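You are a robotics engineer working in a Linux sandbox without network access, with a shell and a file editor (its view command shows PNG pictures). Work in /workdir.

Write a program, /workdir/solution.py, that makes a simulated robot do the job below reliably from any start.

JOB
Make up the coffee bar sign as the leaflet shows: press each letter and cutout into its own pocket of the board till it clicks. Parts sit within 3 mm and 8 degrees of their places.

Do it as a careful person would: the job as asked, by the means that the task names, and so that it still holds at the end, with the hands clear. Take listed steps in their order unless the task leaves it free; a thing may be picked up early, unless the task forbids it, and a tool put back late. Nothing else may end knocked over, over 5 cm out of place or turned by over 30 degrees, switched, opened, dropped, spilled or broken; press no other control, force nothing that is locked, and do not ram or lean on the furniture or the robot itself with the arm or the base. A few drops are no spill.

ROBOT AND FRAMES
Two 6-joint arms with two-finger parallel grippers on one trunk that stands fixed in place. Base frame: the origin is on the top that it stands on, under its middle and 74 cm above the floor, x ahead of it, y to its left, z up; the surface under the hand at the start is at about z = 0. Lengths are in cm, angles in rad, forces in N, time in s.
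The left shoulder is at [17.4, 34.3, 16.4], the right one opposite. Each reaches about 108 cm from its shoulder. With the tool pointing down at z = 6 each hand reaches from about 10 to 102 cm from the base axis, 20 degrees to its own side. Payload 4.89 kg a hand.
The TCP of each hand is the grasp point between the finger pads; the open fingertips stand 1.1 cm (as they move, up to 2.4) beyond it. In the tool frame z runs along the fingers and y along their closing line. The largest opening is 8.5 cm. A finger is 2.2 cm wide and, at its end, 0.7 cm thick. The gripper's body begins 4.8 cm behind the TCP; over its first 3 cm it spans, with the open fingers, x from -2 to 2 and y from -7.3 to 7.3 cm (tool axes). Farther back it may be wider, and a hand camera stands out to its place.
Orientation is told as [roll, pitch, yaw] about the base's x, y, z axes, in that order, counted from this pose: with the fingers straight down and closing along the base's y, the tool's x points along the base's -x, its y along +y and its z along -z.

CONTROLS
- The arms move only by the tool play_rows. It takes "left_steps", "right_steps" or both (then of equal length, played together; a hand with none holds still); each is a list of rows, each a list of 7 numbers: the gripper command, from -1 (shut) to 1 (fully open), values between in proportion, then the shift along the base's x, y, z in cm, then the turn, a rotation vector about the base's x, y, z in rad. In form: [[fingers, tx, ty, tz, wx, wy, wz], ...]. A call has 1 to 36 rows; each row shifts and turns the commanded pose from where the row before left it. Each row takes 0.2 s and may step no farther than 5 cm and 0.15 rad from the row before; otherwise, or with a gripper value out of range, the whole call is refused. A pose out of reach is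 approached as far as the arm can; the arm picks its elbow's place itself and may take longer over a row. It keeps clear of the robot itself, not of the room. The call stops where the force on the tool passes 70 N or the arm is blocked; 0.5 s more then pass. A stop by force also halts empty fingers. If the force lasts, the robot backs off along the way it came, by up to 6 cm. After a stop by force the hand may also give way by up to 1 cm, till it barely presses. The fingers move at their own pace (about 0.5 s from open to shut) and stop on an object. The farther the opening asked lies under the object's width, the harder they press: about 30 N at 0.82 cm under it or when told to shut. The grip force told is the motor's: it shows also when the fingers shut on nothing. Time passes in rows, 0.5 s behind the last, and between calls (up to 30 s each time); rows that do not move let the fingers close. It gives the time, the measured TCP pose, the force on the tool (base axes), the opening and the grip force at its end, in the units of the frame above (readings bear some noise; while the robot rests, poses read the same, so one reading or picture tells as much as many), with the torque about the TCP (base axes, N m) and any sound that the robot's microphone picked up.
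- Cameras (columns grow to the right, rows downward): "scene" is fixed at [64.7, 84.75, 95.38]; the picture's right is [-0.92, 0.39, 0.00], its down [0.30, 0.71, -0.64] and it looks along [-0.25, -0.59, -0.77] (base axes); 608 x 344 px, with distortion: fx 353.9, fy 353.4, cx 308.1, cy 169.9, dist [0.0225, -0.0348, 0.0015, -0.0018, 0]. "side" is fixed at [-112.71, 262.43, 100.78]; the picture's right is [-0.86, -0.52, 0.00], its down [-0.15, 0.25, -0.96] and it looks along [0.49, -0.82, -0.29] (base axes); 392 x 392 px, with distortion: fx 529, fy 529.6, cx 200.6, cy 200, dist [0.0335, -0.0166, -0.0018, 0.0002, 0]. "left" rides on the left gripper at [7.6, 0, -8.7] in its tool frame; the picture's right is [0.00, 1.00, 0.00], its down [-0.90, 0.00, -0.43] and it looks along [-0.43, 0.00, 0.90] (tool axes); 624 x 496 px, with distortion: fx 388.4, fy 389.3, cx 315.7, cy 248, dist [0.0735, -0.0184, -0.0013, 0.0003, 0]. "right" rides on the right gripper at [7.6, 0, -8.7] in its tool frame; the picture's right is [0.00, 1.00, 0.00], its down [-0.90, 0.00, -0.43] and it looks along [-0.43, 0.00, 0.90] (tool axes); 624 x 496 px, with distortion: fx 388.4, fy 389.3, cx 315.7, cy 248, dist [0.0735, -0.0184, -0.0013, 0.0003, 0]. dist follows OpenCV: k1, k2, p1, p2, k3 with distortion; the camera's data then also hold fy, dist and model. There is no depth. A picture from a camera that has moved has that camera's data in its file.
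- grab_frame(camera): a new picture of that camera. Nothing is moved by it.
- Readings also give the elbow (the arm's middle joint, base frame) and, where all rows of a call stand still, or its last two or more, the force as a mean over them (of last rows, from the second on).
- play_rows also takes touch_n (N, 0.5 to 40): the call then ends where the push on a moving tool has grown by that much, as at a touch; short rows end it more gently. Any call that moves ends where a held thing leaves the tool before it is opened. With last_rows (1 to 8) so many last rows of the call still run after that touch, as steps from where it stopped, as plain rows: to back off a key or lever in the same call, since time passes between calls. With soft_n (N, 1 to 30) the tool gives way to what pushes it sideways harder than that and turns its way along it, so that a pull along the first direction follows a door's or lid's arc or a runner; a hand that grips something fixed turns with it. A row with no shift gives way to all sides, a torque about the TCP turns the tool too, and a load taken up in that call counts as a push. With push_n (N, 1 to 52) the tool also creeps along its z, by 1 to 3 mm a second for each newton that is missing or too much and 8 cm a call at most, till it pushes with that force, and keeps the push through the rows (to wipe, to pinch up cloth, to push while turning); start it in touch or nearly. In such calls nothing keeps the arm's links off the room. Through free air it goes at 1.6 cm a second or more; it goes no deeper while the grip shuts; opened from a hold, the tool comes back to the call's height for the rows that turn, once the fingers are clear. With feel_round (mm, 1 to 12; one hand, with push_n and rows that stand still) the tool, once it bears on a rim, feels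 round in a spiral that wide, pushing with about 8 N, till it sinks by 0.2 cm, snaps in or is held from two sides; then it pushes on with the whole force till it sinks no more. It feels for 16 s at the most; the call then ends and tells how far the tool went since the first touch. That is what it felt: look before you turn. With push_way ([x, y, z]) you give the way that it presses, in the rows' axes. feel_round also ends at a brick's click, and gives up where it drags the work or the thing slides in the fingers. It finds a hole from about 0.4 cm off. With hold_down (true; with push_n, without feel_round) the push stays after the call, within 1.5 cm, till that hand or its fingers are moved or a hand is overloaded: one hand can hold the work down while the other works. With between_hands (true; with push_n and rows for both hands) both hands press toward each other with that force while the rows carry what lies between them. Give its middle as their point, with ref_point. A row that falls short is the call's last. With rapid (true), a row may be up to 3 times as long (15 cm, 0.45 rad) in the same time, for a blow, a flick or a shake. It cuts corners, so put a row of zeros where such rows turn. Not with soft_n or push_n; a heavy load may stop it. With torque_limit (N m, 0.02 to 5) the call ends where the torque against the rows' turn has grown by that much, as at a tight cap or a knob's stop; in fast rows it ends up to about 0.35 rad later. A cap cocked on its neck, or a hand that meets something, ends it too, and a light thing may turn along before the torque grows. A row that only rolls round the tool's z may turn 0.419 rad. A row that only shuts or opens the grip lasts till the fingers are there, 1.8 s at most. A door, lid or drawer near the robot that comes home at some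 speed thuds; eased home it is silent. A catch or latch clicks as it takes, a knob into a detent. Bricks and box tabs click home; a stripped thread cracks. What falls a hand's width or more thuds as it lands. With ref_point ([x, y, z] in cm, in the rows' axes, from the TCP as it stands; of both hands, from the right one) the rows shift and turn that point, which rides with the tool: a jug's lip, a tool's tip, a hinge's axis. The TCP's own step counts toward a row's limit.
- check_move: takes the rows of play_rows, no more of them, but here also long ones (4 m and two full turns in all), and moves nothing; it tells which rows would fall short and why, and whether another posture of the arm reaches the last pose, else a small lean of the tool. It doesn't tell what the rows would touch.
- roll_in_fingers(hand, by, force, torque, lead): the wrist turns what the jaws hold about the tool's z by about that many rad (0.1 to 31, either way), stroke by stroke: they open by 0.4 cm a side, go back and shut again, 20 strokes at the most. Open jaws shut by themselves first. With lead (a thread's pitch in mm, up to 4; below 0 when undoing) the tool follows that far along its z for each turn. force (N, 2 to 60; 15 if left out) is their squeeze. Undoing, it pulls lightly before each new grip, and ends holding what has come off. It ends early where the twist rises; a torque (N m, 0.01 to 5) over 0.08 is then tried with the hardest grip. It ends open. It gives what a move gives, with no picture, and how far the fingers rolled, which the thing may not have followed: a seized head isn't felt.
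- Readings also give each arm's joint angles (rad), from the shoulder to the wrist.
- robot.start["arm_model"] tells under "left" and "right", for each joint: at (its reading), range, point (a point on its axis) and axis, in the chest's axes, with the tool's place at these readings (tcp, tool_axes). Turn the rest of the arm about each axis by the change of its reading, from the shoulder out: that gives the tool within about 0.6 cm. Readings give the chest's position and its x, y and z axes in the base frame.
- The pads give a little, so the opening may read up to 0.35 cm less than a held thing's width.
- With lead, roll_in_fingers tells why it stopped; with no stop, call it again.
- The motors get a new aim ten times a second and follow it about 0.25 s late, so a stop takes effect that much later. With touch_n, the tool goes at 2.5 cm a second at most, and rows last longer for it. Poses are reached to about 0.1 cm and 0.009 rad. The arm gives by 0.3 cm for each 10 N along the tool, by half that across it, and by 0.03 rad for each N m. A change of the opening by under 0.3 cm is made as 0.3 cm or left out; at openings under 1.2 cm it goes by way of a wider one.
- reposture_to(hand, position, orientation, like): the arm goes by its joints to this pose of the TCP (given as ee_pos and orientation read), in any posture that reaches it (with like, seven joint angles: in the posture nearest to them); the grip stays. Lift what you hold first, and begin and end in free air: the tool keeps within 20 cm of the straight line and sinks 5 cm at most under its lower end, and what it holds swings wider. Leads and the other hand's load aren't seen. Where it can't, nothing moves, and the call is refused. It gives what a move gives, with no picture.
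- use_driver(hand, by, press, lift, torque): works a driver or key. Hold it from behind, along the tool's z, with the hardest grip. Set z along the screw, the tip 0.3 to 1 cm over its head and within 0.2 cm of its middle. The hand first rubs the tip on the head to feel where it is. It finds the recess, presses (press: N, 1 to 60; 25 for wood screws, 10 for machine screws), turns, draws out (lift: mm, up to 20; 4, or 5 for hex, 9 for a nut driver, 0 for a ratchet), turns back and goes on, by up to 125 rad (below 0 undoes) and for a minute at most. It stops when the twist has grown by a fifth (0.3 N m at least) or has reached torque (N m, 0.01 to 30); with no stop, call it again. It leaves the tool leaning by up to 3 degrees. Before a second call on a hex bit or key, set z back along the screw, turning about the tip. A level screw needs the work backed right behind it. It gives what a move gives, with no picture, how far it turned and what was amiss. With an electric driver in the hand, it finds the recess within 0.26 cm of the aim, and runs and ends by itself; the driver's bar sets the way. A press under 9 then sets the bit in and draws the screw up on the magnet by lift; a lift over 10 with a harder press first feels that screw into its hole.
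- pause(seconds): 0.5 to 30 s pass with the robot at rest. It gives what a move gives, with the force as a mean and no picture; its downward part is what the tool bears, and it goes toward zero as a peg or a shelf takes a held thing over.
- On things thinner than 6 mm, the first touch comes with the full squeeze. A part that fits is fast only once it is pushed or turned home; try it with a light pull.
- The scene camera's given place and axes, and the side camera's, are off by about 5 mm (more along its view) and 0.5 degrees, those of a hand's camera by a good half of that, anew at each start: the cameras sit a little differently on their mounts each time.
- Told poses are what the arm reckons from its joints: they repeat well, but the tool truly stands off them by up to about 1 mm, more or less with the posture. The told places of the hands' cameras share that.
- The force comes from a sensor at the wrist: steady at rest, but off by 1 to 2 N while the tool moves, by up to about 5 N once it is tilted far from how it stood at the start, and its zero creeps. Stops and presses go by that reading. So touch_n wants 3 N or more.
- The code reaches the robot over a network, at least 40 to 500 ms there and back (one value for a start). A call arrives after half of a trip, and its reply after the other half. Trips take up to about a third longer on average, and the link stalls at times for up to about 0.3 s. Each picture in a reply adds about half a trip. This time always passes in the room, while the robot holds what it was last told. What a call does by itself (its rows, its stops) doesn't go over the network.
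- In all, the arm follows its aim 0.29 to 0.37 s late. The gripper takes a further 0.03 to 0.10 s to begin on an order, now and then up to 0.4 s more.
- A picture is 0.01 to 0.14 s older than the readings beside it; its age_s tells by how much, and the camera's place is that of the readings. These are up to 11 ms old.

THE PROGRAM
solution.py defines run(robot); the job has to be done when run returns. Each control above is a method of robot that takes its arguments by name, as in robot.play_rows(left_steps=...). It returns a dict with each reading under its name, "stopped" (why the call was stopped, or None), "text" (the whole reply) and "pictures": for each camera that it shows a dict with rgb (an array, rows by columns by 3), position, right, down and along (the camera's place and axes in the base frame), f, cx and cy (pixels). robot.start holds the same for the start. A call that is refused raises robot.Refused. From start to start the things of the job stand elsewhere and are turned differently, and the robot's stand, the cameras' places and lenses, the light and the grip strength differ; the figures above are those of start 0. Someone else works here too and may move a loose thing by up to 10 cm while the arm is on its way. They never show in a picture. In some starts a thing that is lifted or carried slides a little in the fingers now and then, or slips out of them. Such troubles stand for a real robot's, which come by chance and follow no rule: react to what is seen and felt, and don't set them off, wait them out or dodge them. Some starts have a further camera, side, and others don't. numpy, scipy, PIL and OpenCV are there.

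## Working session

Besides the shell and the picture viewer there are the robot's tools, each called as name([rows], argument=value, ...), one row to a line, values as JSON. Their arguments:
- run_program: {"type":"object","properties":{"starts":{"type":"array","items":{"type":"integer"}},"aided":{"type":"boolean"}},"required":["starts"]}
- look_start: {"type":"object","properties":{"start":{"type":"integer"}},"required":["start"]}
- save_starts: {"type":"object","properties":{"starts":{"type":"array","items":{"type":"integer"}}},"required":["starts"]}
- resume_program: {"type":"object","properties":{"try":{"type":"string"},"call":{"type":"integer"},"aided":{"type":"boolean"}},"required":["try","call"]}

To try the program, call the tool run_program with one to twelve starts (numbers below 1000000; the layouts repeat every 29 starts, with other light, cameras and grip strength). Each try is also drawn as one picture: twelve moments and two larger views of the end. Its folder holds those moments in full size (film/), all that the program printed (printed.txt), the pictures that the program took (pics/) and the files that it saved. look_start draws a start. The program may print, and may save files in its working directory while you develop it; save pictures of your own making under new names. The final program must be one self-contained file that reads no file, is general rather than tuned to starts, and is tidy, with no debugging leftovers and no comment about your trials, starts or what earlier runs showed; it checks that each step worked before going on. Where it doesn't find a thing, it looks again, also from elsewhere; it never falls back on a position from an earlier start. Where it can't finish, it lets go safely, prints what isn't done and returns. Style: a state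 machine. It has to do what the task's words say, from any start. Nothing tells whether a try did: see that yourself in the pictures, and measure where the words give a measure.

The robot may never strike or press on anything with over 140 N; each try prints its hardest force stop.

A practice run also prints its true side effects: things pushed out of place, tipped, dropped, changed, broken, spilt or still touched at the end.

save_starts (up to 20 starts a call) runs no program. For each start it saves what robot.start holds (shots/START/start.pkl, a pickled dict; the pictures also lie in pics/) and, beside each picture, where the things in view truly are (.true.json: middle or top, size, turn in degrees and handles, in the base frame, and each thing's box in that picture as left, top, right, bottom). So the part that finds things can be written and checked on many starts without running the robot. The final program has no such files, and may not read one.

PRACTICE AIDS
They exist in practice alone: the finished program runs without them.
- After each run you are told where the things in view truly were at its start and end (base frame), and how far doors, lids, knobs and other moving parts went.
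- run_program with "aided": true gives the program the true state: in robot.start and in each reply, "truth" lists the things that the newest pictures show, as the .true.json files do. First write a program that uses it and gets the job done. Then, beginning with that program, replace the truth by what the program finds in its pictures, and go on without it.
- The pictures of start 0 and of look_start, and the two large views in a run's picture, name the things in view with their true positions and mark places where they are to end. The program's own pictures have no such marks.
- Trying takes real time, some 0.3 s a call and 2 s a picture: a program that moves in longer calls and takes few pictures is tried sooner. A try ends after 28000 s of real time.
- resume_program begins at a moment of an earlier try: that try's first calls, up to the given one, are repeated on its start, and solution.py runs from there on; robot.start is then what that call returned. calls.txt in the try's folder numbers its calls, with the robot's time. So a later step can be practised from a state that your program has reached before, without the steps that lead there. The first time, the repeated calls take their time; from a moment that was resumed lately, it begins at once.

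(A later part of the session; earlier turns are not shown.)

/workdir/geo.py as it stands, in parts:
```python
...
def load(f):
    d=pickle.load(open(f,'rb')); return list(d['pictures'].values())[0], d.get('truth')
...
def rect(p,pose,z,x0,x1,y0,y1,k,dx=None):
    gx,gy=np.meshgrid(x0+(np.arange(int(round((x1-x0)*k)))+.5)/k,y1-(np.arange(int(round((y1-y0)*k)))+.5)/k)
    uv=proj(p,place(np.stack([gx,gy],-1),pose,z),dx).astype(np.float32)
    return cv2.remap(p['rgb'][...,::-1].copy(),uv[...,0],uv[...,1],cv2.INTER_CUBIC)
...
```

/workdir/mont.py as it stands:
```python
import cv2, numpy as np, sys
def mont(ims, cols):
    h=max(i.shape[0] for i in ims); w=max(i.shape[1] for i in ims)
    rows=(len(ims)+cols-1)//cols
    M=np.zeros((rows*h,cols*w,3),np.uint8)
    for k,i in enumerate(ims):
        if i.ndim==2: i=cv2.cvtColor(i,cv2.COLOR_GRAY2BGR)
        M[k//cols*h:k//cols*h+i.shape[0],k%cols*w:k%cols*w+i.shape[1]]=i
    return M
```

View /workdir/v/a.png

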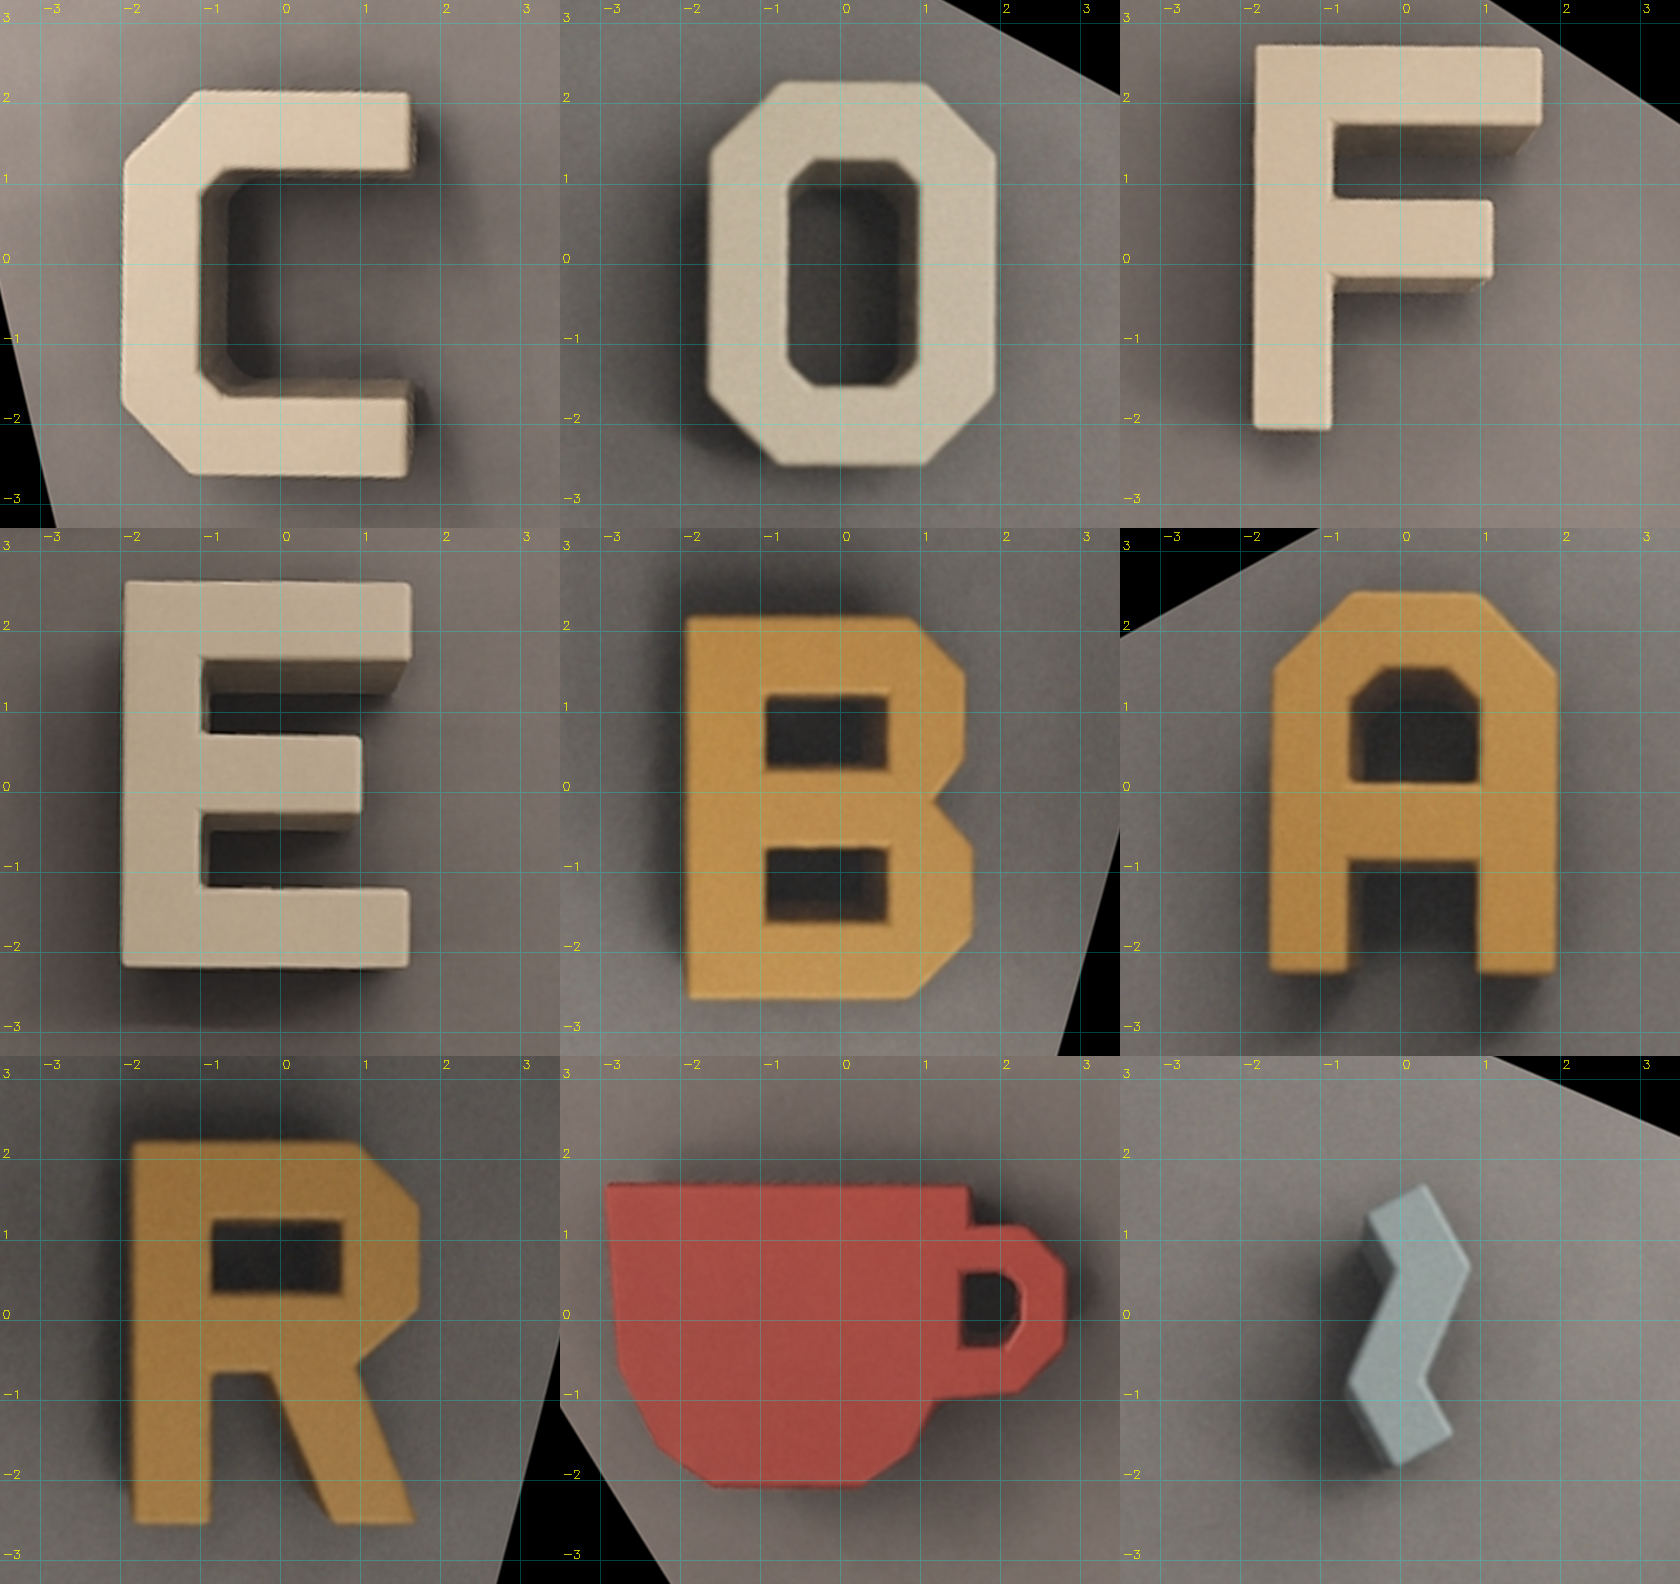

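View /workdir/v/b.png

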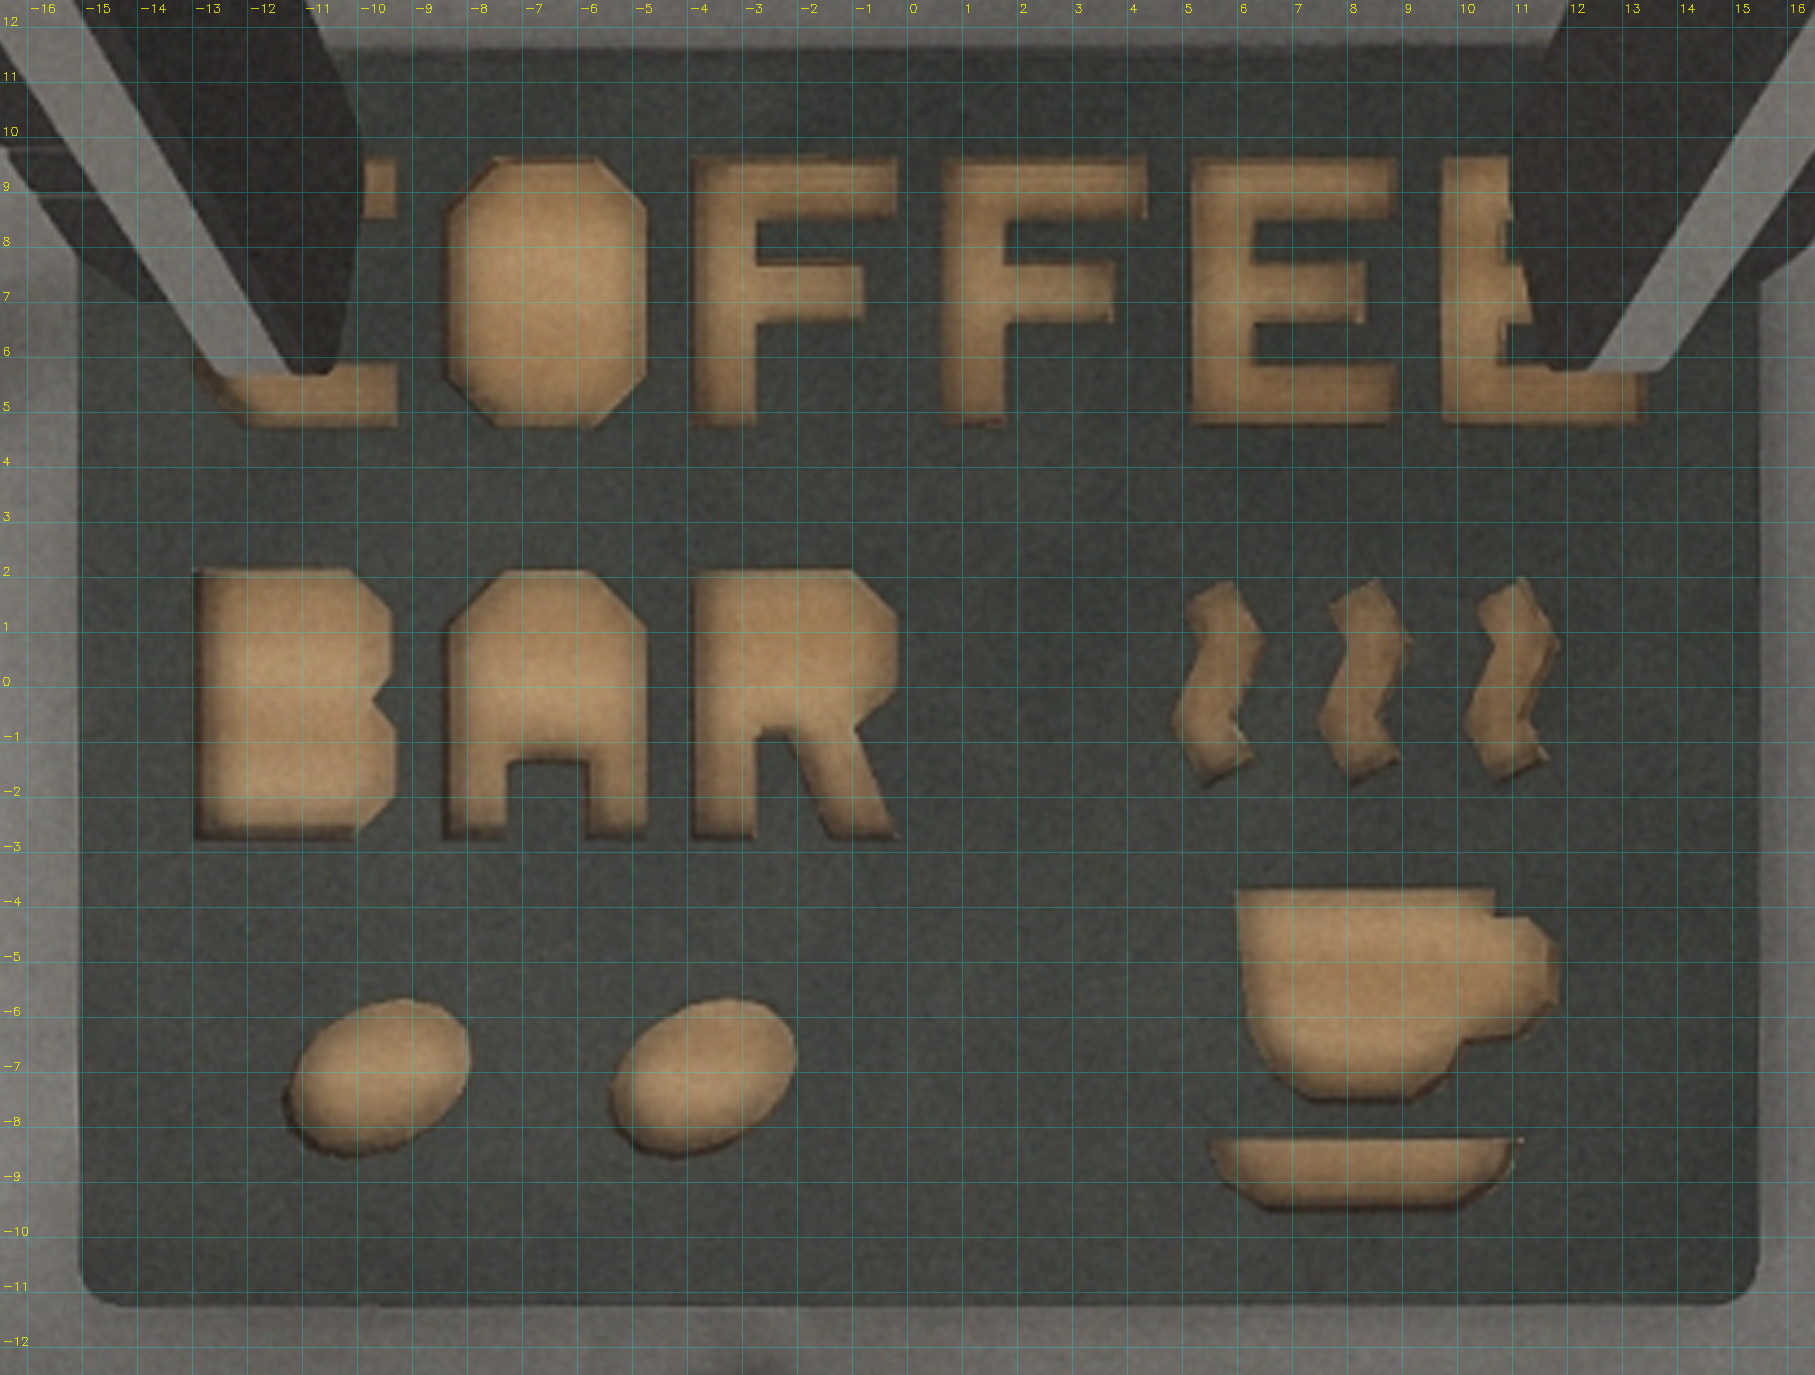

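```bash
cd /workdir; cat > truths.py <<'E'
import json,glob,numpy as np
def truth(s):
    out=[]
    for f in glob.glob(f'/workdir/shots/{s%29}/pics/*.true.json'):
        for t in json.load(open(f))['things']:
            if not any(o['name']==t['name'] and o['centre']==t['centre'] for o in out): out.append(t)
    return out
E
python3 -c "
from truths import *
for s in range(29):
    T=truth(s); o=[]
    for t in T[1:]:
        c=np.array(t['centre'][:2]); dl=np.hypot(*(c-[6,42])); dr=np.hypot(*(c-[6,-42])); d0=np.hypot(*c)
        if min(dl,dr)<22 or d0<14: o.append(f\"{t['name'].split()[-2]}({c[0]:.0f},{c[1]:.0f}) near {min(dl,dr):.1f} far {max(dl,dr):.0f}\"+(f' POLE {d0:.0f}' if d0<14 else ''))
    print(s,len(T),set((t['name'],t['tilt']) for t in T if t['tilt'] and 'saucer' not in t['name']) or '','; '.join(o))
"; python3 -c "
import pickle,numpy as np
for s in (3,5):
  d=pickle.load(open(f'/workdir/shots/{s}/start.pkl','rb'))
  for h in ('left','right'):
    m=d['arm_model'][h]; print(h,m['at']); print(m['point']); print(m['axis']); print(m['tcp'],m['tool_axes'],d[h+'_ee_pos'],d['chest position'])
"
```

```text
0 16  c(16,51) near 13.2 far 93; e(27,43) near 21.2 far 87
1 16  f(14,-25) near 19.1 far 67
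2 16  c(21,40) near 15.1 far 83; f(20,53) near 17.9 far 96; r(12,-29) near 14.8 far 71
3 16  c(10,29) near 13.8 far 71; f(23,-30) near 20.6 far 74; e(22,44) near 15.7 far 87
4 16  f(15,26) near 18.2 far 69; r(21,-43) near 15.2 far 87; cup(20,49) near 15.7 far 92; steam(17,-30) near 16.3 far 73
5 16  c(17,33) near 14.2 far 76; saucer(12,1) near 41.5 far 43 POLE 12; bean(24,39) near 18.4 far 83
6 16  f(21,-41) near 15.3 far 84; e(18,34) near 15.1 far 77
7 16  e(11,29) near 14.2 far 71; r(5,-22) near 20.2 far 64
8 16  b(20,-44) near 14.7 far 88; bean(8,26) near 16.2 far 68
9 16  e(14,57) near 17.4 far 100; bean(23,44) near 17.3 far 88
10 16  a(27,-47) near 21.7 far 92; steam(12,-54) near 13.6 far 96
11 16  f(13,56) near 15.7 far 98; e(22,38) near 16.0 far 82; steam(9,-6) near 35.9 far 48 POLE 11
12 16  o(16,-33) near 13.9 far 75
13 16  f(18,32) near 15.7 far 74; a(21,-34) near 17.0 far 77; saucer(24,48) near 18.9 far 92
14 16  f(20,-34) near 16.4 far 77; steam(11,27) near 15.6 far 69
15 16  c(22,47) near 17.3 far 91; f(16,58) near 19.0 far 101; steam(12,-1) near 41.3 far 44 POLE 12
16 16  o(14,-31) near 14.0 far 73; f(10,4) near 38.5 far 46 POLE 11; e(21,39) near 15.4 far 82; r(14,-22) near 21.4 far 65; bean(22,29) near 21.2 far 73
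17 16  o(2,-28) near 14.8 far 70; r(20,-35) near 16.2 far 78; cup(26,41) near 20.1 far 85; steam(26,-49) near 21.4 far 93; bean(9,29) near 13.3 far 71
18 16  o(18,-29) near 17.6 far 72; f(8,29) near 13.1 far 71
19 16  f(19,-26) near 20.7 far 69
20 16  b(24,-35) near 19.0 far 79; steam(17,-33) near 14.5 far 75; bean(21,39) near 14.8 far 83
21 16  c(23,43) near 16.8 far 87; o(17,-23) near 21.6 far 66; f(27,-41) near 20.9 far 86; f(24,31) near 21.5 far 75; bean(15,34) near 11.9 far 77
22 16  c(18,29) near 17.6 far 72; bean(25,34) near 20.5 far 78
23 16  f(17,-25) near 20.5 far 67; a(26,-42) near 19.6 far 86
24 16  steam(19,-25) near 21.8 far 68
25 16  e(15,32) near 13.7 far 74; steam(4,-12) near 29.5 far 55 POLE 13; steam(13,-26) near 17.3 far 69
26 16  f(27,-45) near 21.3 far 89; f(9,26) near 16.4 far 68; steam(13,-30) near 14.0 far 72
27 16  f(13,24) near 18.8 far 67; b(20,-32) near 16.8 far 75; steam(18,-25) near 21.0 far 68; steam(13,31) near 12.9 far 74
28 16  c(19,47) near 13.8 far 90; o(22,-34) near 18.2 far 78; f(19,34) near 15.3 far 78; steam(-4,26) near 18.4 far 69
left [0.30962, 0.14678, 0.0, 1.41581, 1.56277, 1.57132, 0.31032]
[[6.0, 42.0, 0.0], [1.79, 28.86, 0.0], [1.79, 28.86, 0.0], [11.71, 39.44, 42.05], [49.04, 27.49, 42.37], [45.17, 15.4, 42.37], [54.7, 12.36, 32.37]]
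[[0.0, 0.0, -1.0], [0.3047, 0.9524, 0.0], [0.0, 0.0, 0.0], [0.3047, 0.9524, 0.0], [-0.3047, -0.9524, 0.0], [0.9524, -0.3047, 0.0001], [-0.0003, -0.0005, 1.0]]
[54.71, 12.36, 18.16] [[-1.0, -0.0006, -0.0003], [-0.0006, 1.0, 0.0005], [0.0003, 0.0005, -1.0]] [54.69, 12.35, 34.54] [0.01, -0.02, 16.39]
right [-0.32289, -0.22044, 0.0, 1.80467, 1.58476, 1.5708, -0.32306]
[[6.0, -42.0, 0.0], [10.38, -28.91, 0.0], [10.38, -28.91, 0.0], [-2.59, -38.39, 41.48], [34.58, -50.83, 40.95], [38.61, -38.78, 40.95], [48.1, -41.96, 30.95]]
[[0.0, 0.0, 1.0], [0.3174, 0.9483, 0.0], [0.0, 0.0, 0.0], [0.3174, 0.9483, 0.0], [-0.3174, -0.9483, 0.0], [-0.9483, 0.3174, -0.0005], [0.0005, -0.0002, -1.0]]
[48.11, -41.96, 16.75] [[-1.0, -0.0002, -0.0005], [-0.0002, 1.0, -0.0002], [0.0005, -0.0002, -1.0]] [48.12, -41.98, 33.16] [0.01, -0.02, 16.39]
left [0.08168, 0.08779, 0.0, 1.71583, 1.80397, 1.56975, 0.07959]
[[6.0, 42.0, 0.0], [4.87, 28.25, 0.0], [4.87, 28.25, 0.0], [9.65, 41.0, 42.34], [47.67, 37.89, 33.3], [46.63, 25.23, 33.3], [56.61, 24.4, 23.3]]
[[0.0, 0.0, -1.0], [0.0816, 0.9967, 0.0], [0.0, 0.0, 0.0], [0.0816, 0.9967, 0.0], [-0.0816, -0.9967, 0.0], [0.9967, -0.0816, 0.0005], [-0.0004, 0.001, 1.0]]
[56.61, 24.39, 9.1] [[-1.0, 0.0021, -0.0004], [0.0021, 1.0, -0.001], [0.0004, -0.001, -1.0]] [56.63, 24.36, 25.5] [0.0, -0.0, 16.4]
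right [0.1138, 0.11764, 0.0, 1.65579, 1.77325, 1.57062, 0.11449]
[[6.0, -42.0, 0.0], [4.43, -28.29, 0.0], [4.43, -28.29, 0.0], [10.87, -40.74, 42.21], [49.02, -36.37, 34.32], [47.58, -23.76, 34.32], [57.51, -22.62, 24.32]]
[[0.0, 0.0, 1.0], [-0.1136, 0.9935, 0.0], [0.0, 0.0, 0.0], [-0.1136, 0.9935, 0.0], [0.1136, -0.9935, 0.0], [-0.9935, -0.1136, 0.0001], [-0.0001, 0.0001, -1.0]]
[57.51, -22.62, 10.12] [[-1.0, 0.0006, 0.0001], [0.0006, 1.0, 0.0001], [-0.0001, 0.0001, -1.0]] [57.51, -22.62, 26.52] [0.0, -0.0, 16.4]
```

View /workdir/runs/004_start21/film.png

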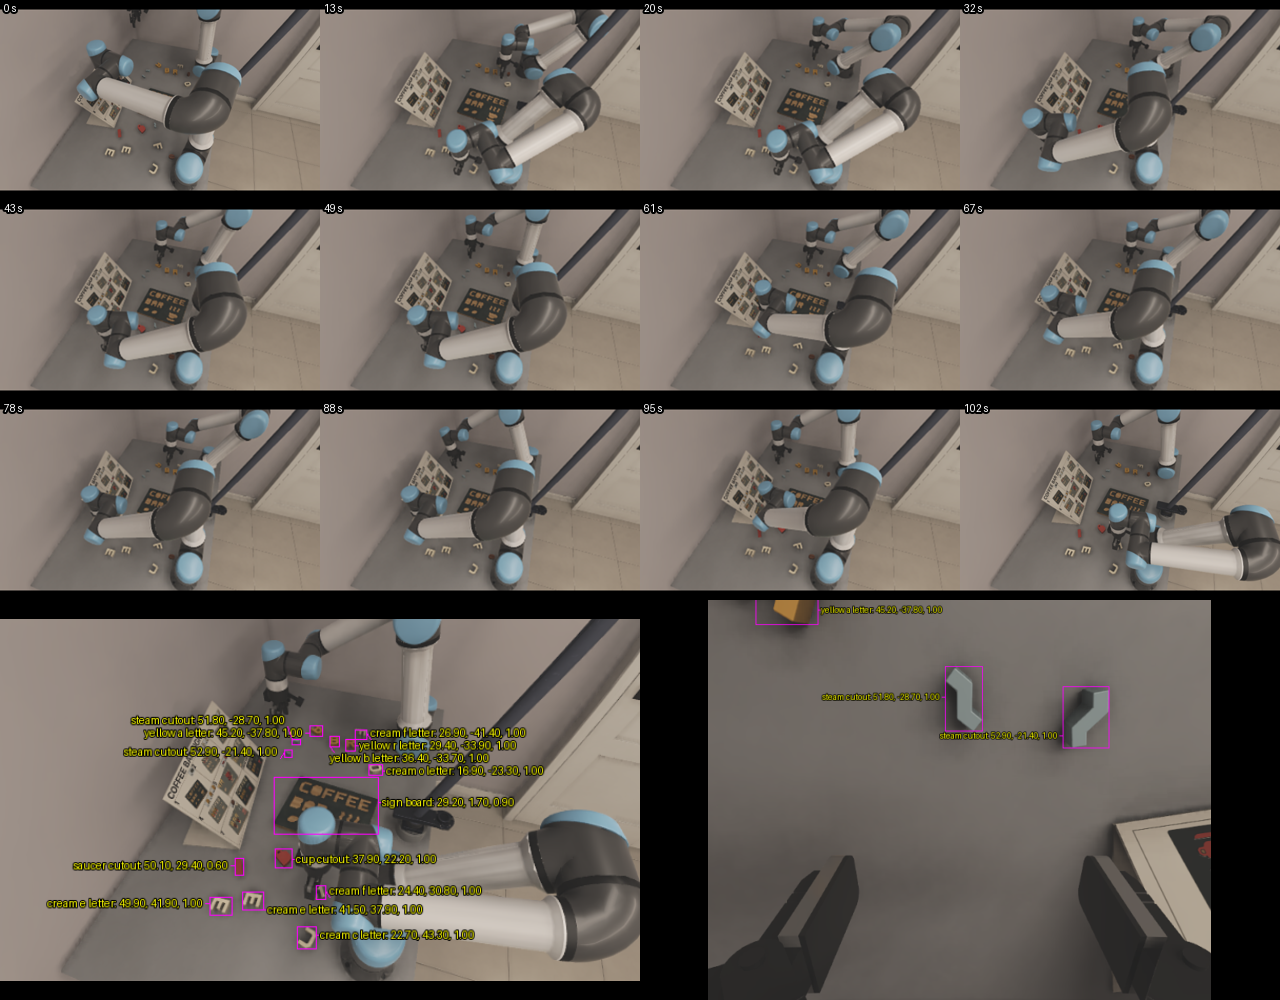

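```bash
cd /workdir; python3 -c "
from geo import *
from mont import mont
ims=[]
for s in (0,1,7,9,10,11,17,23,25,4,12,22):
    p=pickle.load(open(f'shots/{s}/start.pkl','rb'))['pictures']['scene']
    im=rect(p,[0,0,-np.pi/2],0,-115,115,-35,115,2.7)
    o=im.copy()
    for y in range(-100,101,20):
        u=int((115-y)*2.7); cv2.line(o,(u,0),(u,999),(255,255,0),1); cv2.putText(im,str(y),(u+2,12),0,.4,(0,255,255),1)
    for x in range(-20,101,20):
        v=int((115-x)*2.7); cv2.line(o,(0,v),(999,v),(255,255,0),1); cv2.putText(im,str(x),(2,v-2),0,.4,(0,255,255),1)
    im=cv2.addWeighted(im,.85,o,.15,0); im=np.clip(im*1.3,0,255).astype(np.uint8)
    cv2.putText(im,str(s),(30,45),0,.9,(0,255,255),2); ims.append(im)
cv2.imwrite('v/a.png',mont(ims,3))
"
```

```text
(no output)
```

View /workdir/v/a.png

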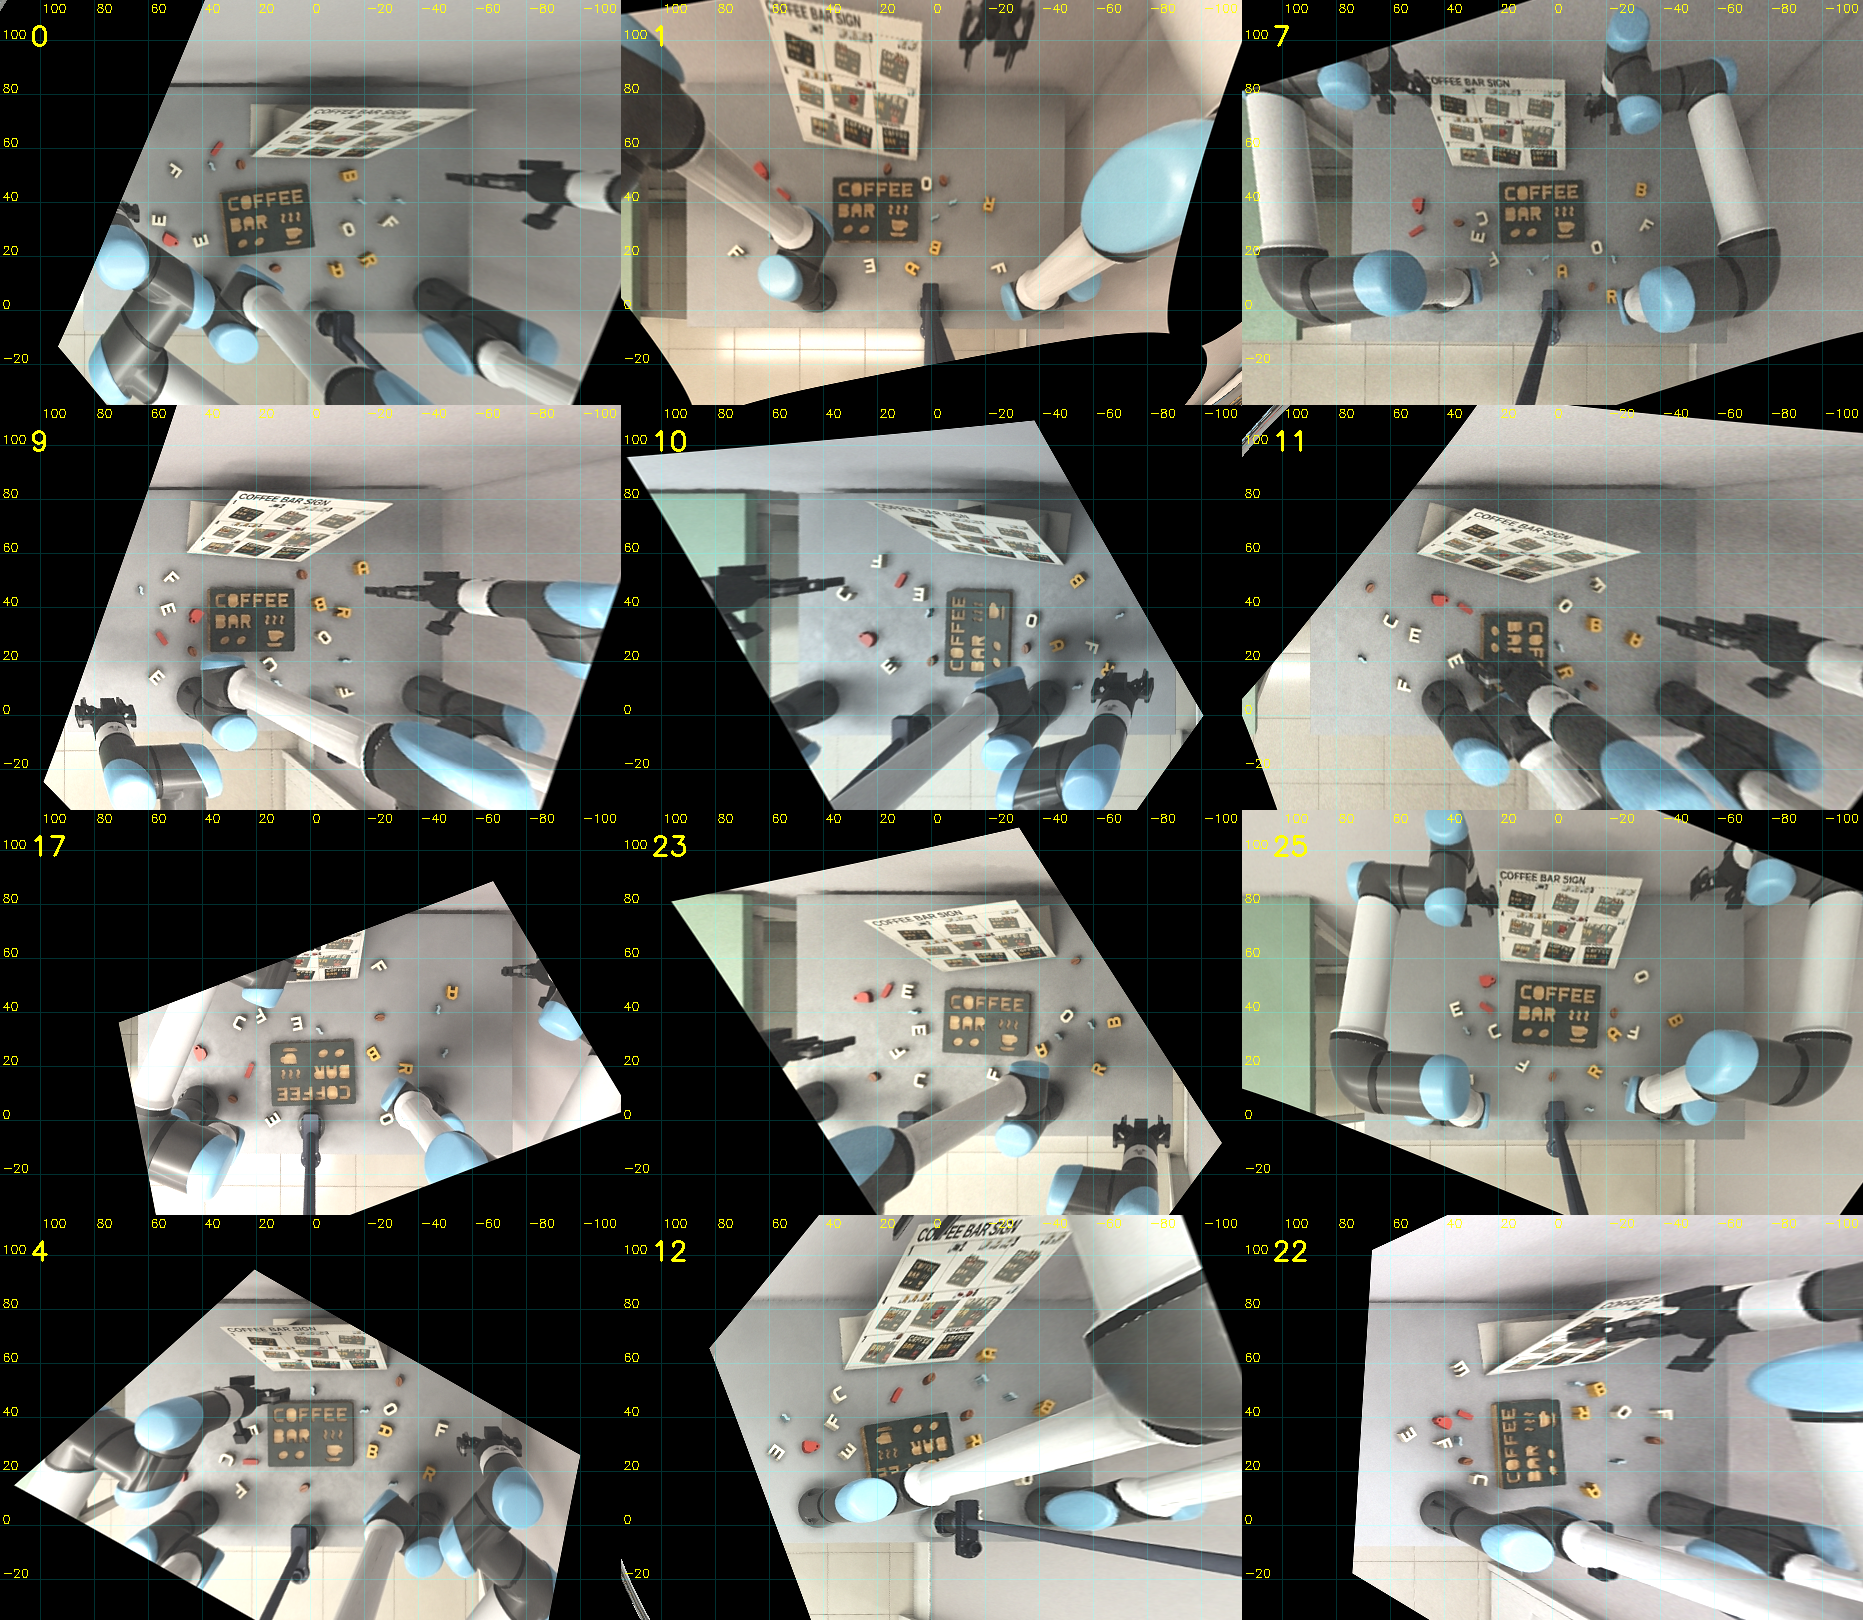

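```bash
cd /workdir; python3 -c "
from geo import *
from mont import mont
ims=[]
for s in (1,7,10,23,25,0):
    p=pickle.load(open(f'shots/{s}/start.pkl','rb'))['pictures']['scene']
    im=rect(p,[0,0,-np.pi/2],-74,-30,160,-90,60,3.2)
    o=im.copy()
    for y in range(-160,31,10):
        u=int((30-y)*3.2); cv2.line(o,(u,0),(u,999),(255,255,0),1)
        if y%20==0: cv2.putText(im,str(y),(u+2,12),0,.4,(0,255,255),1)
    im=cv2.addWeighted(im,.85,o,.15,0); im=np.clip(im*1.1,0,255).astype(np.uint8)
    cv2.putText(im,str(s),(30,45),0,.9,(0,255,255),2); ims.append(im)
cv2.imwrite('v/a.png',mont(ims,3))
"
```

```text
(no output)
```

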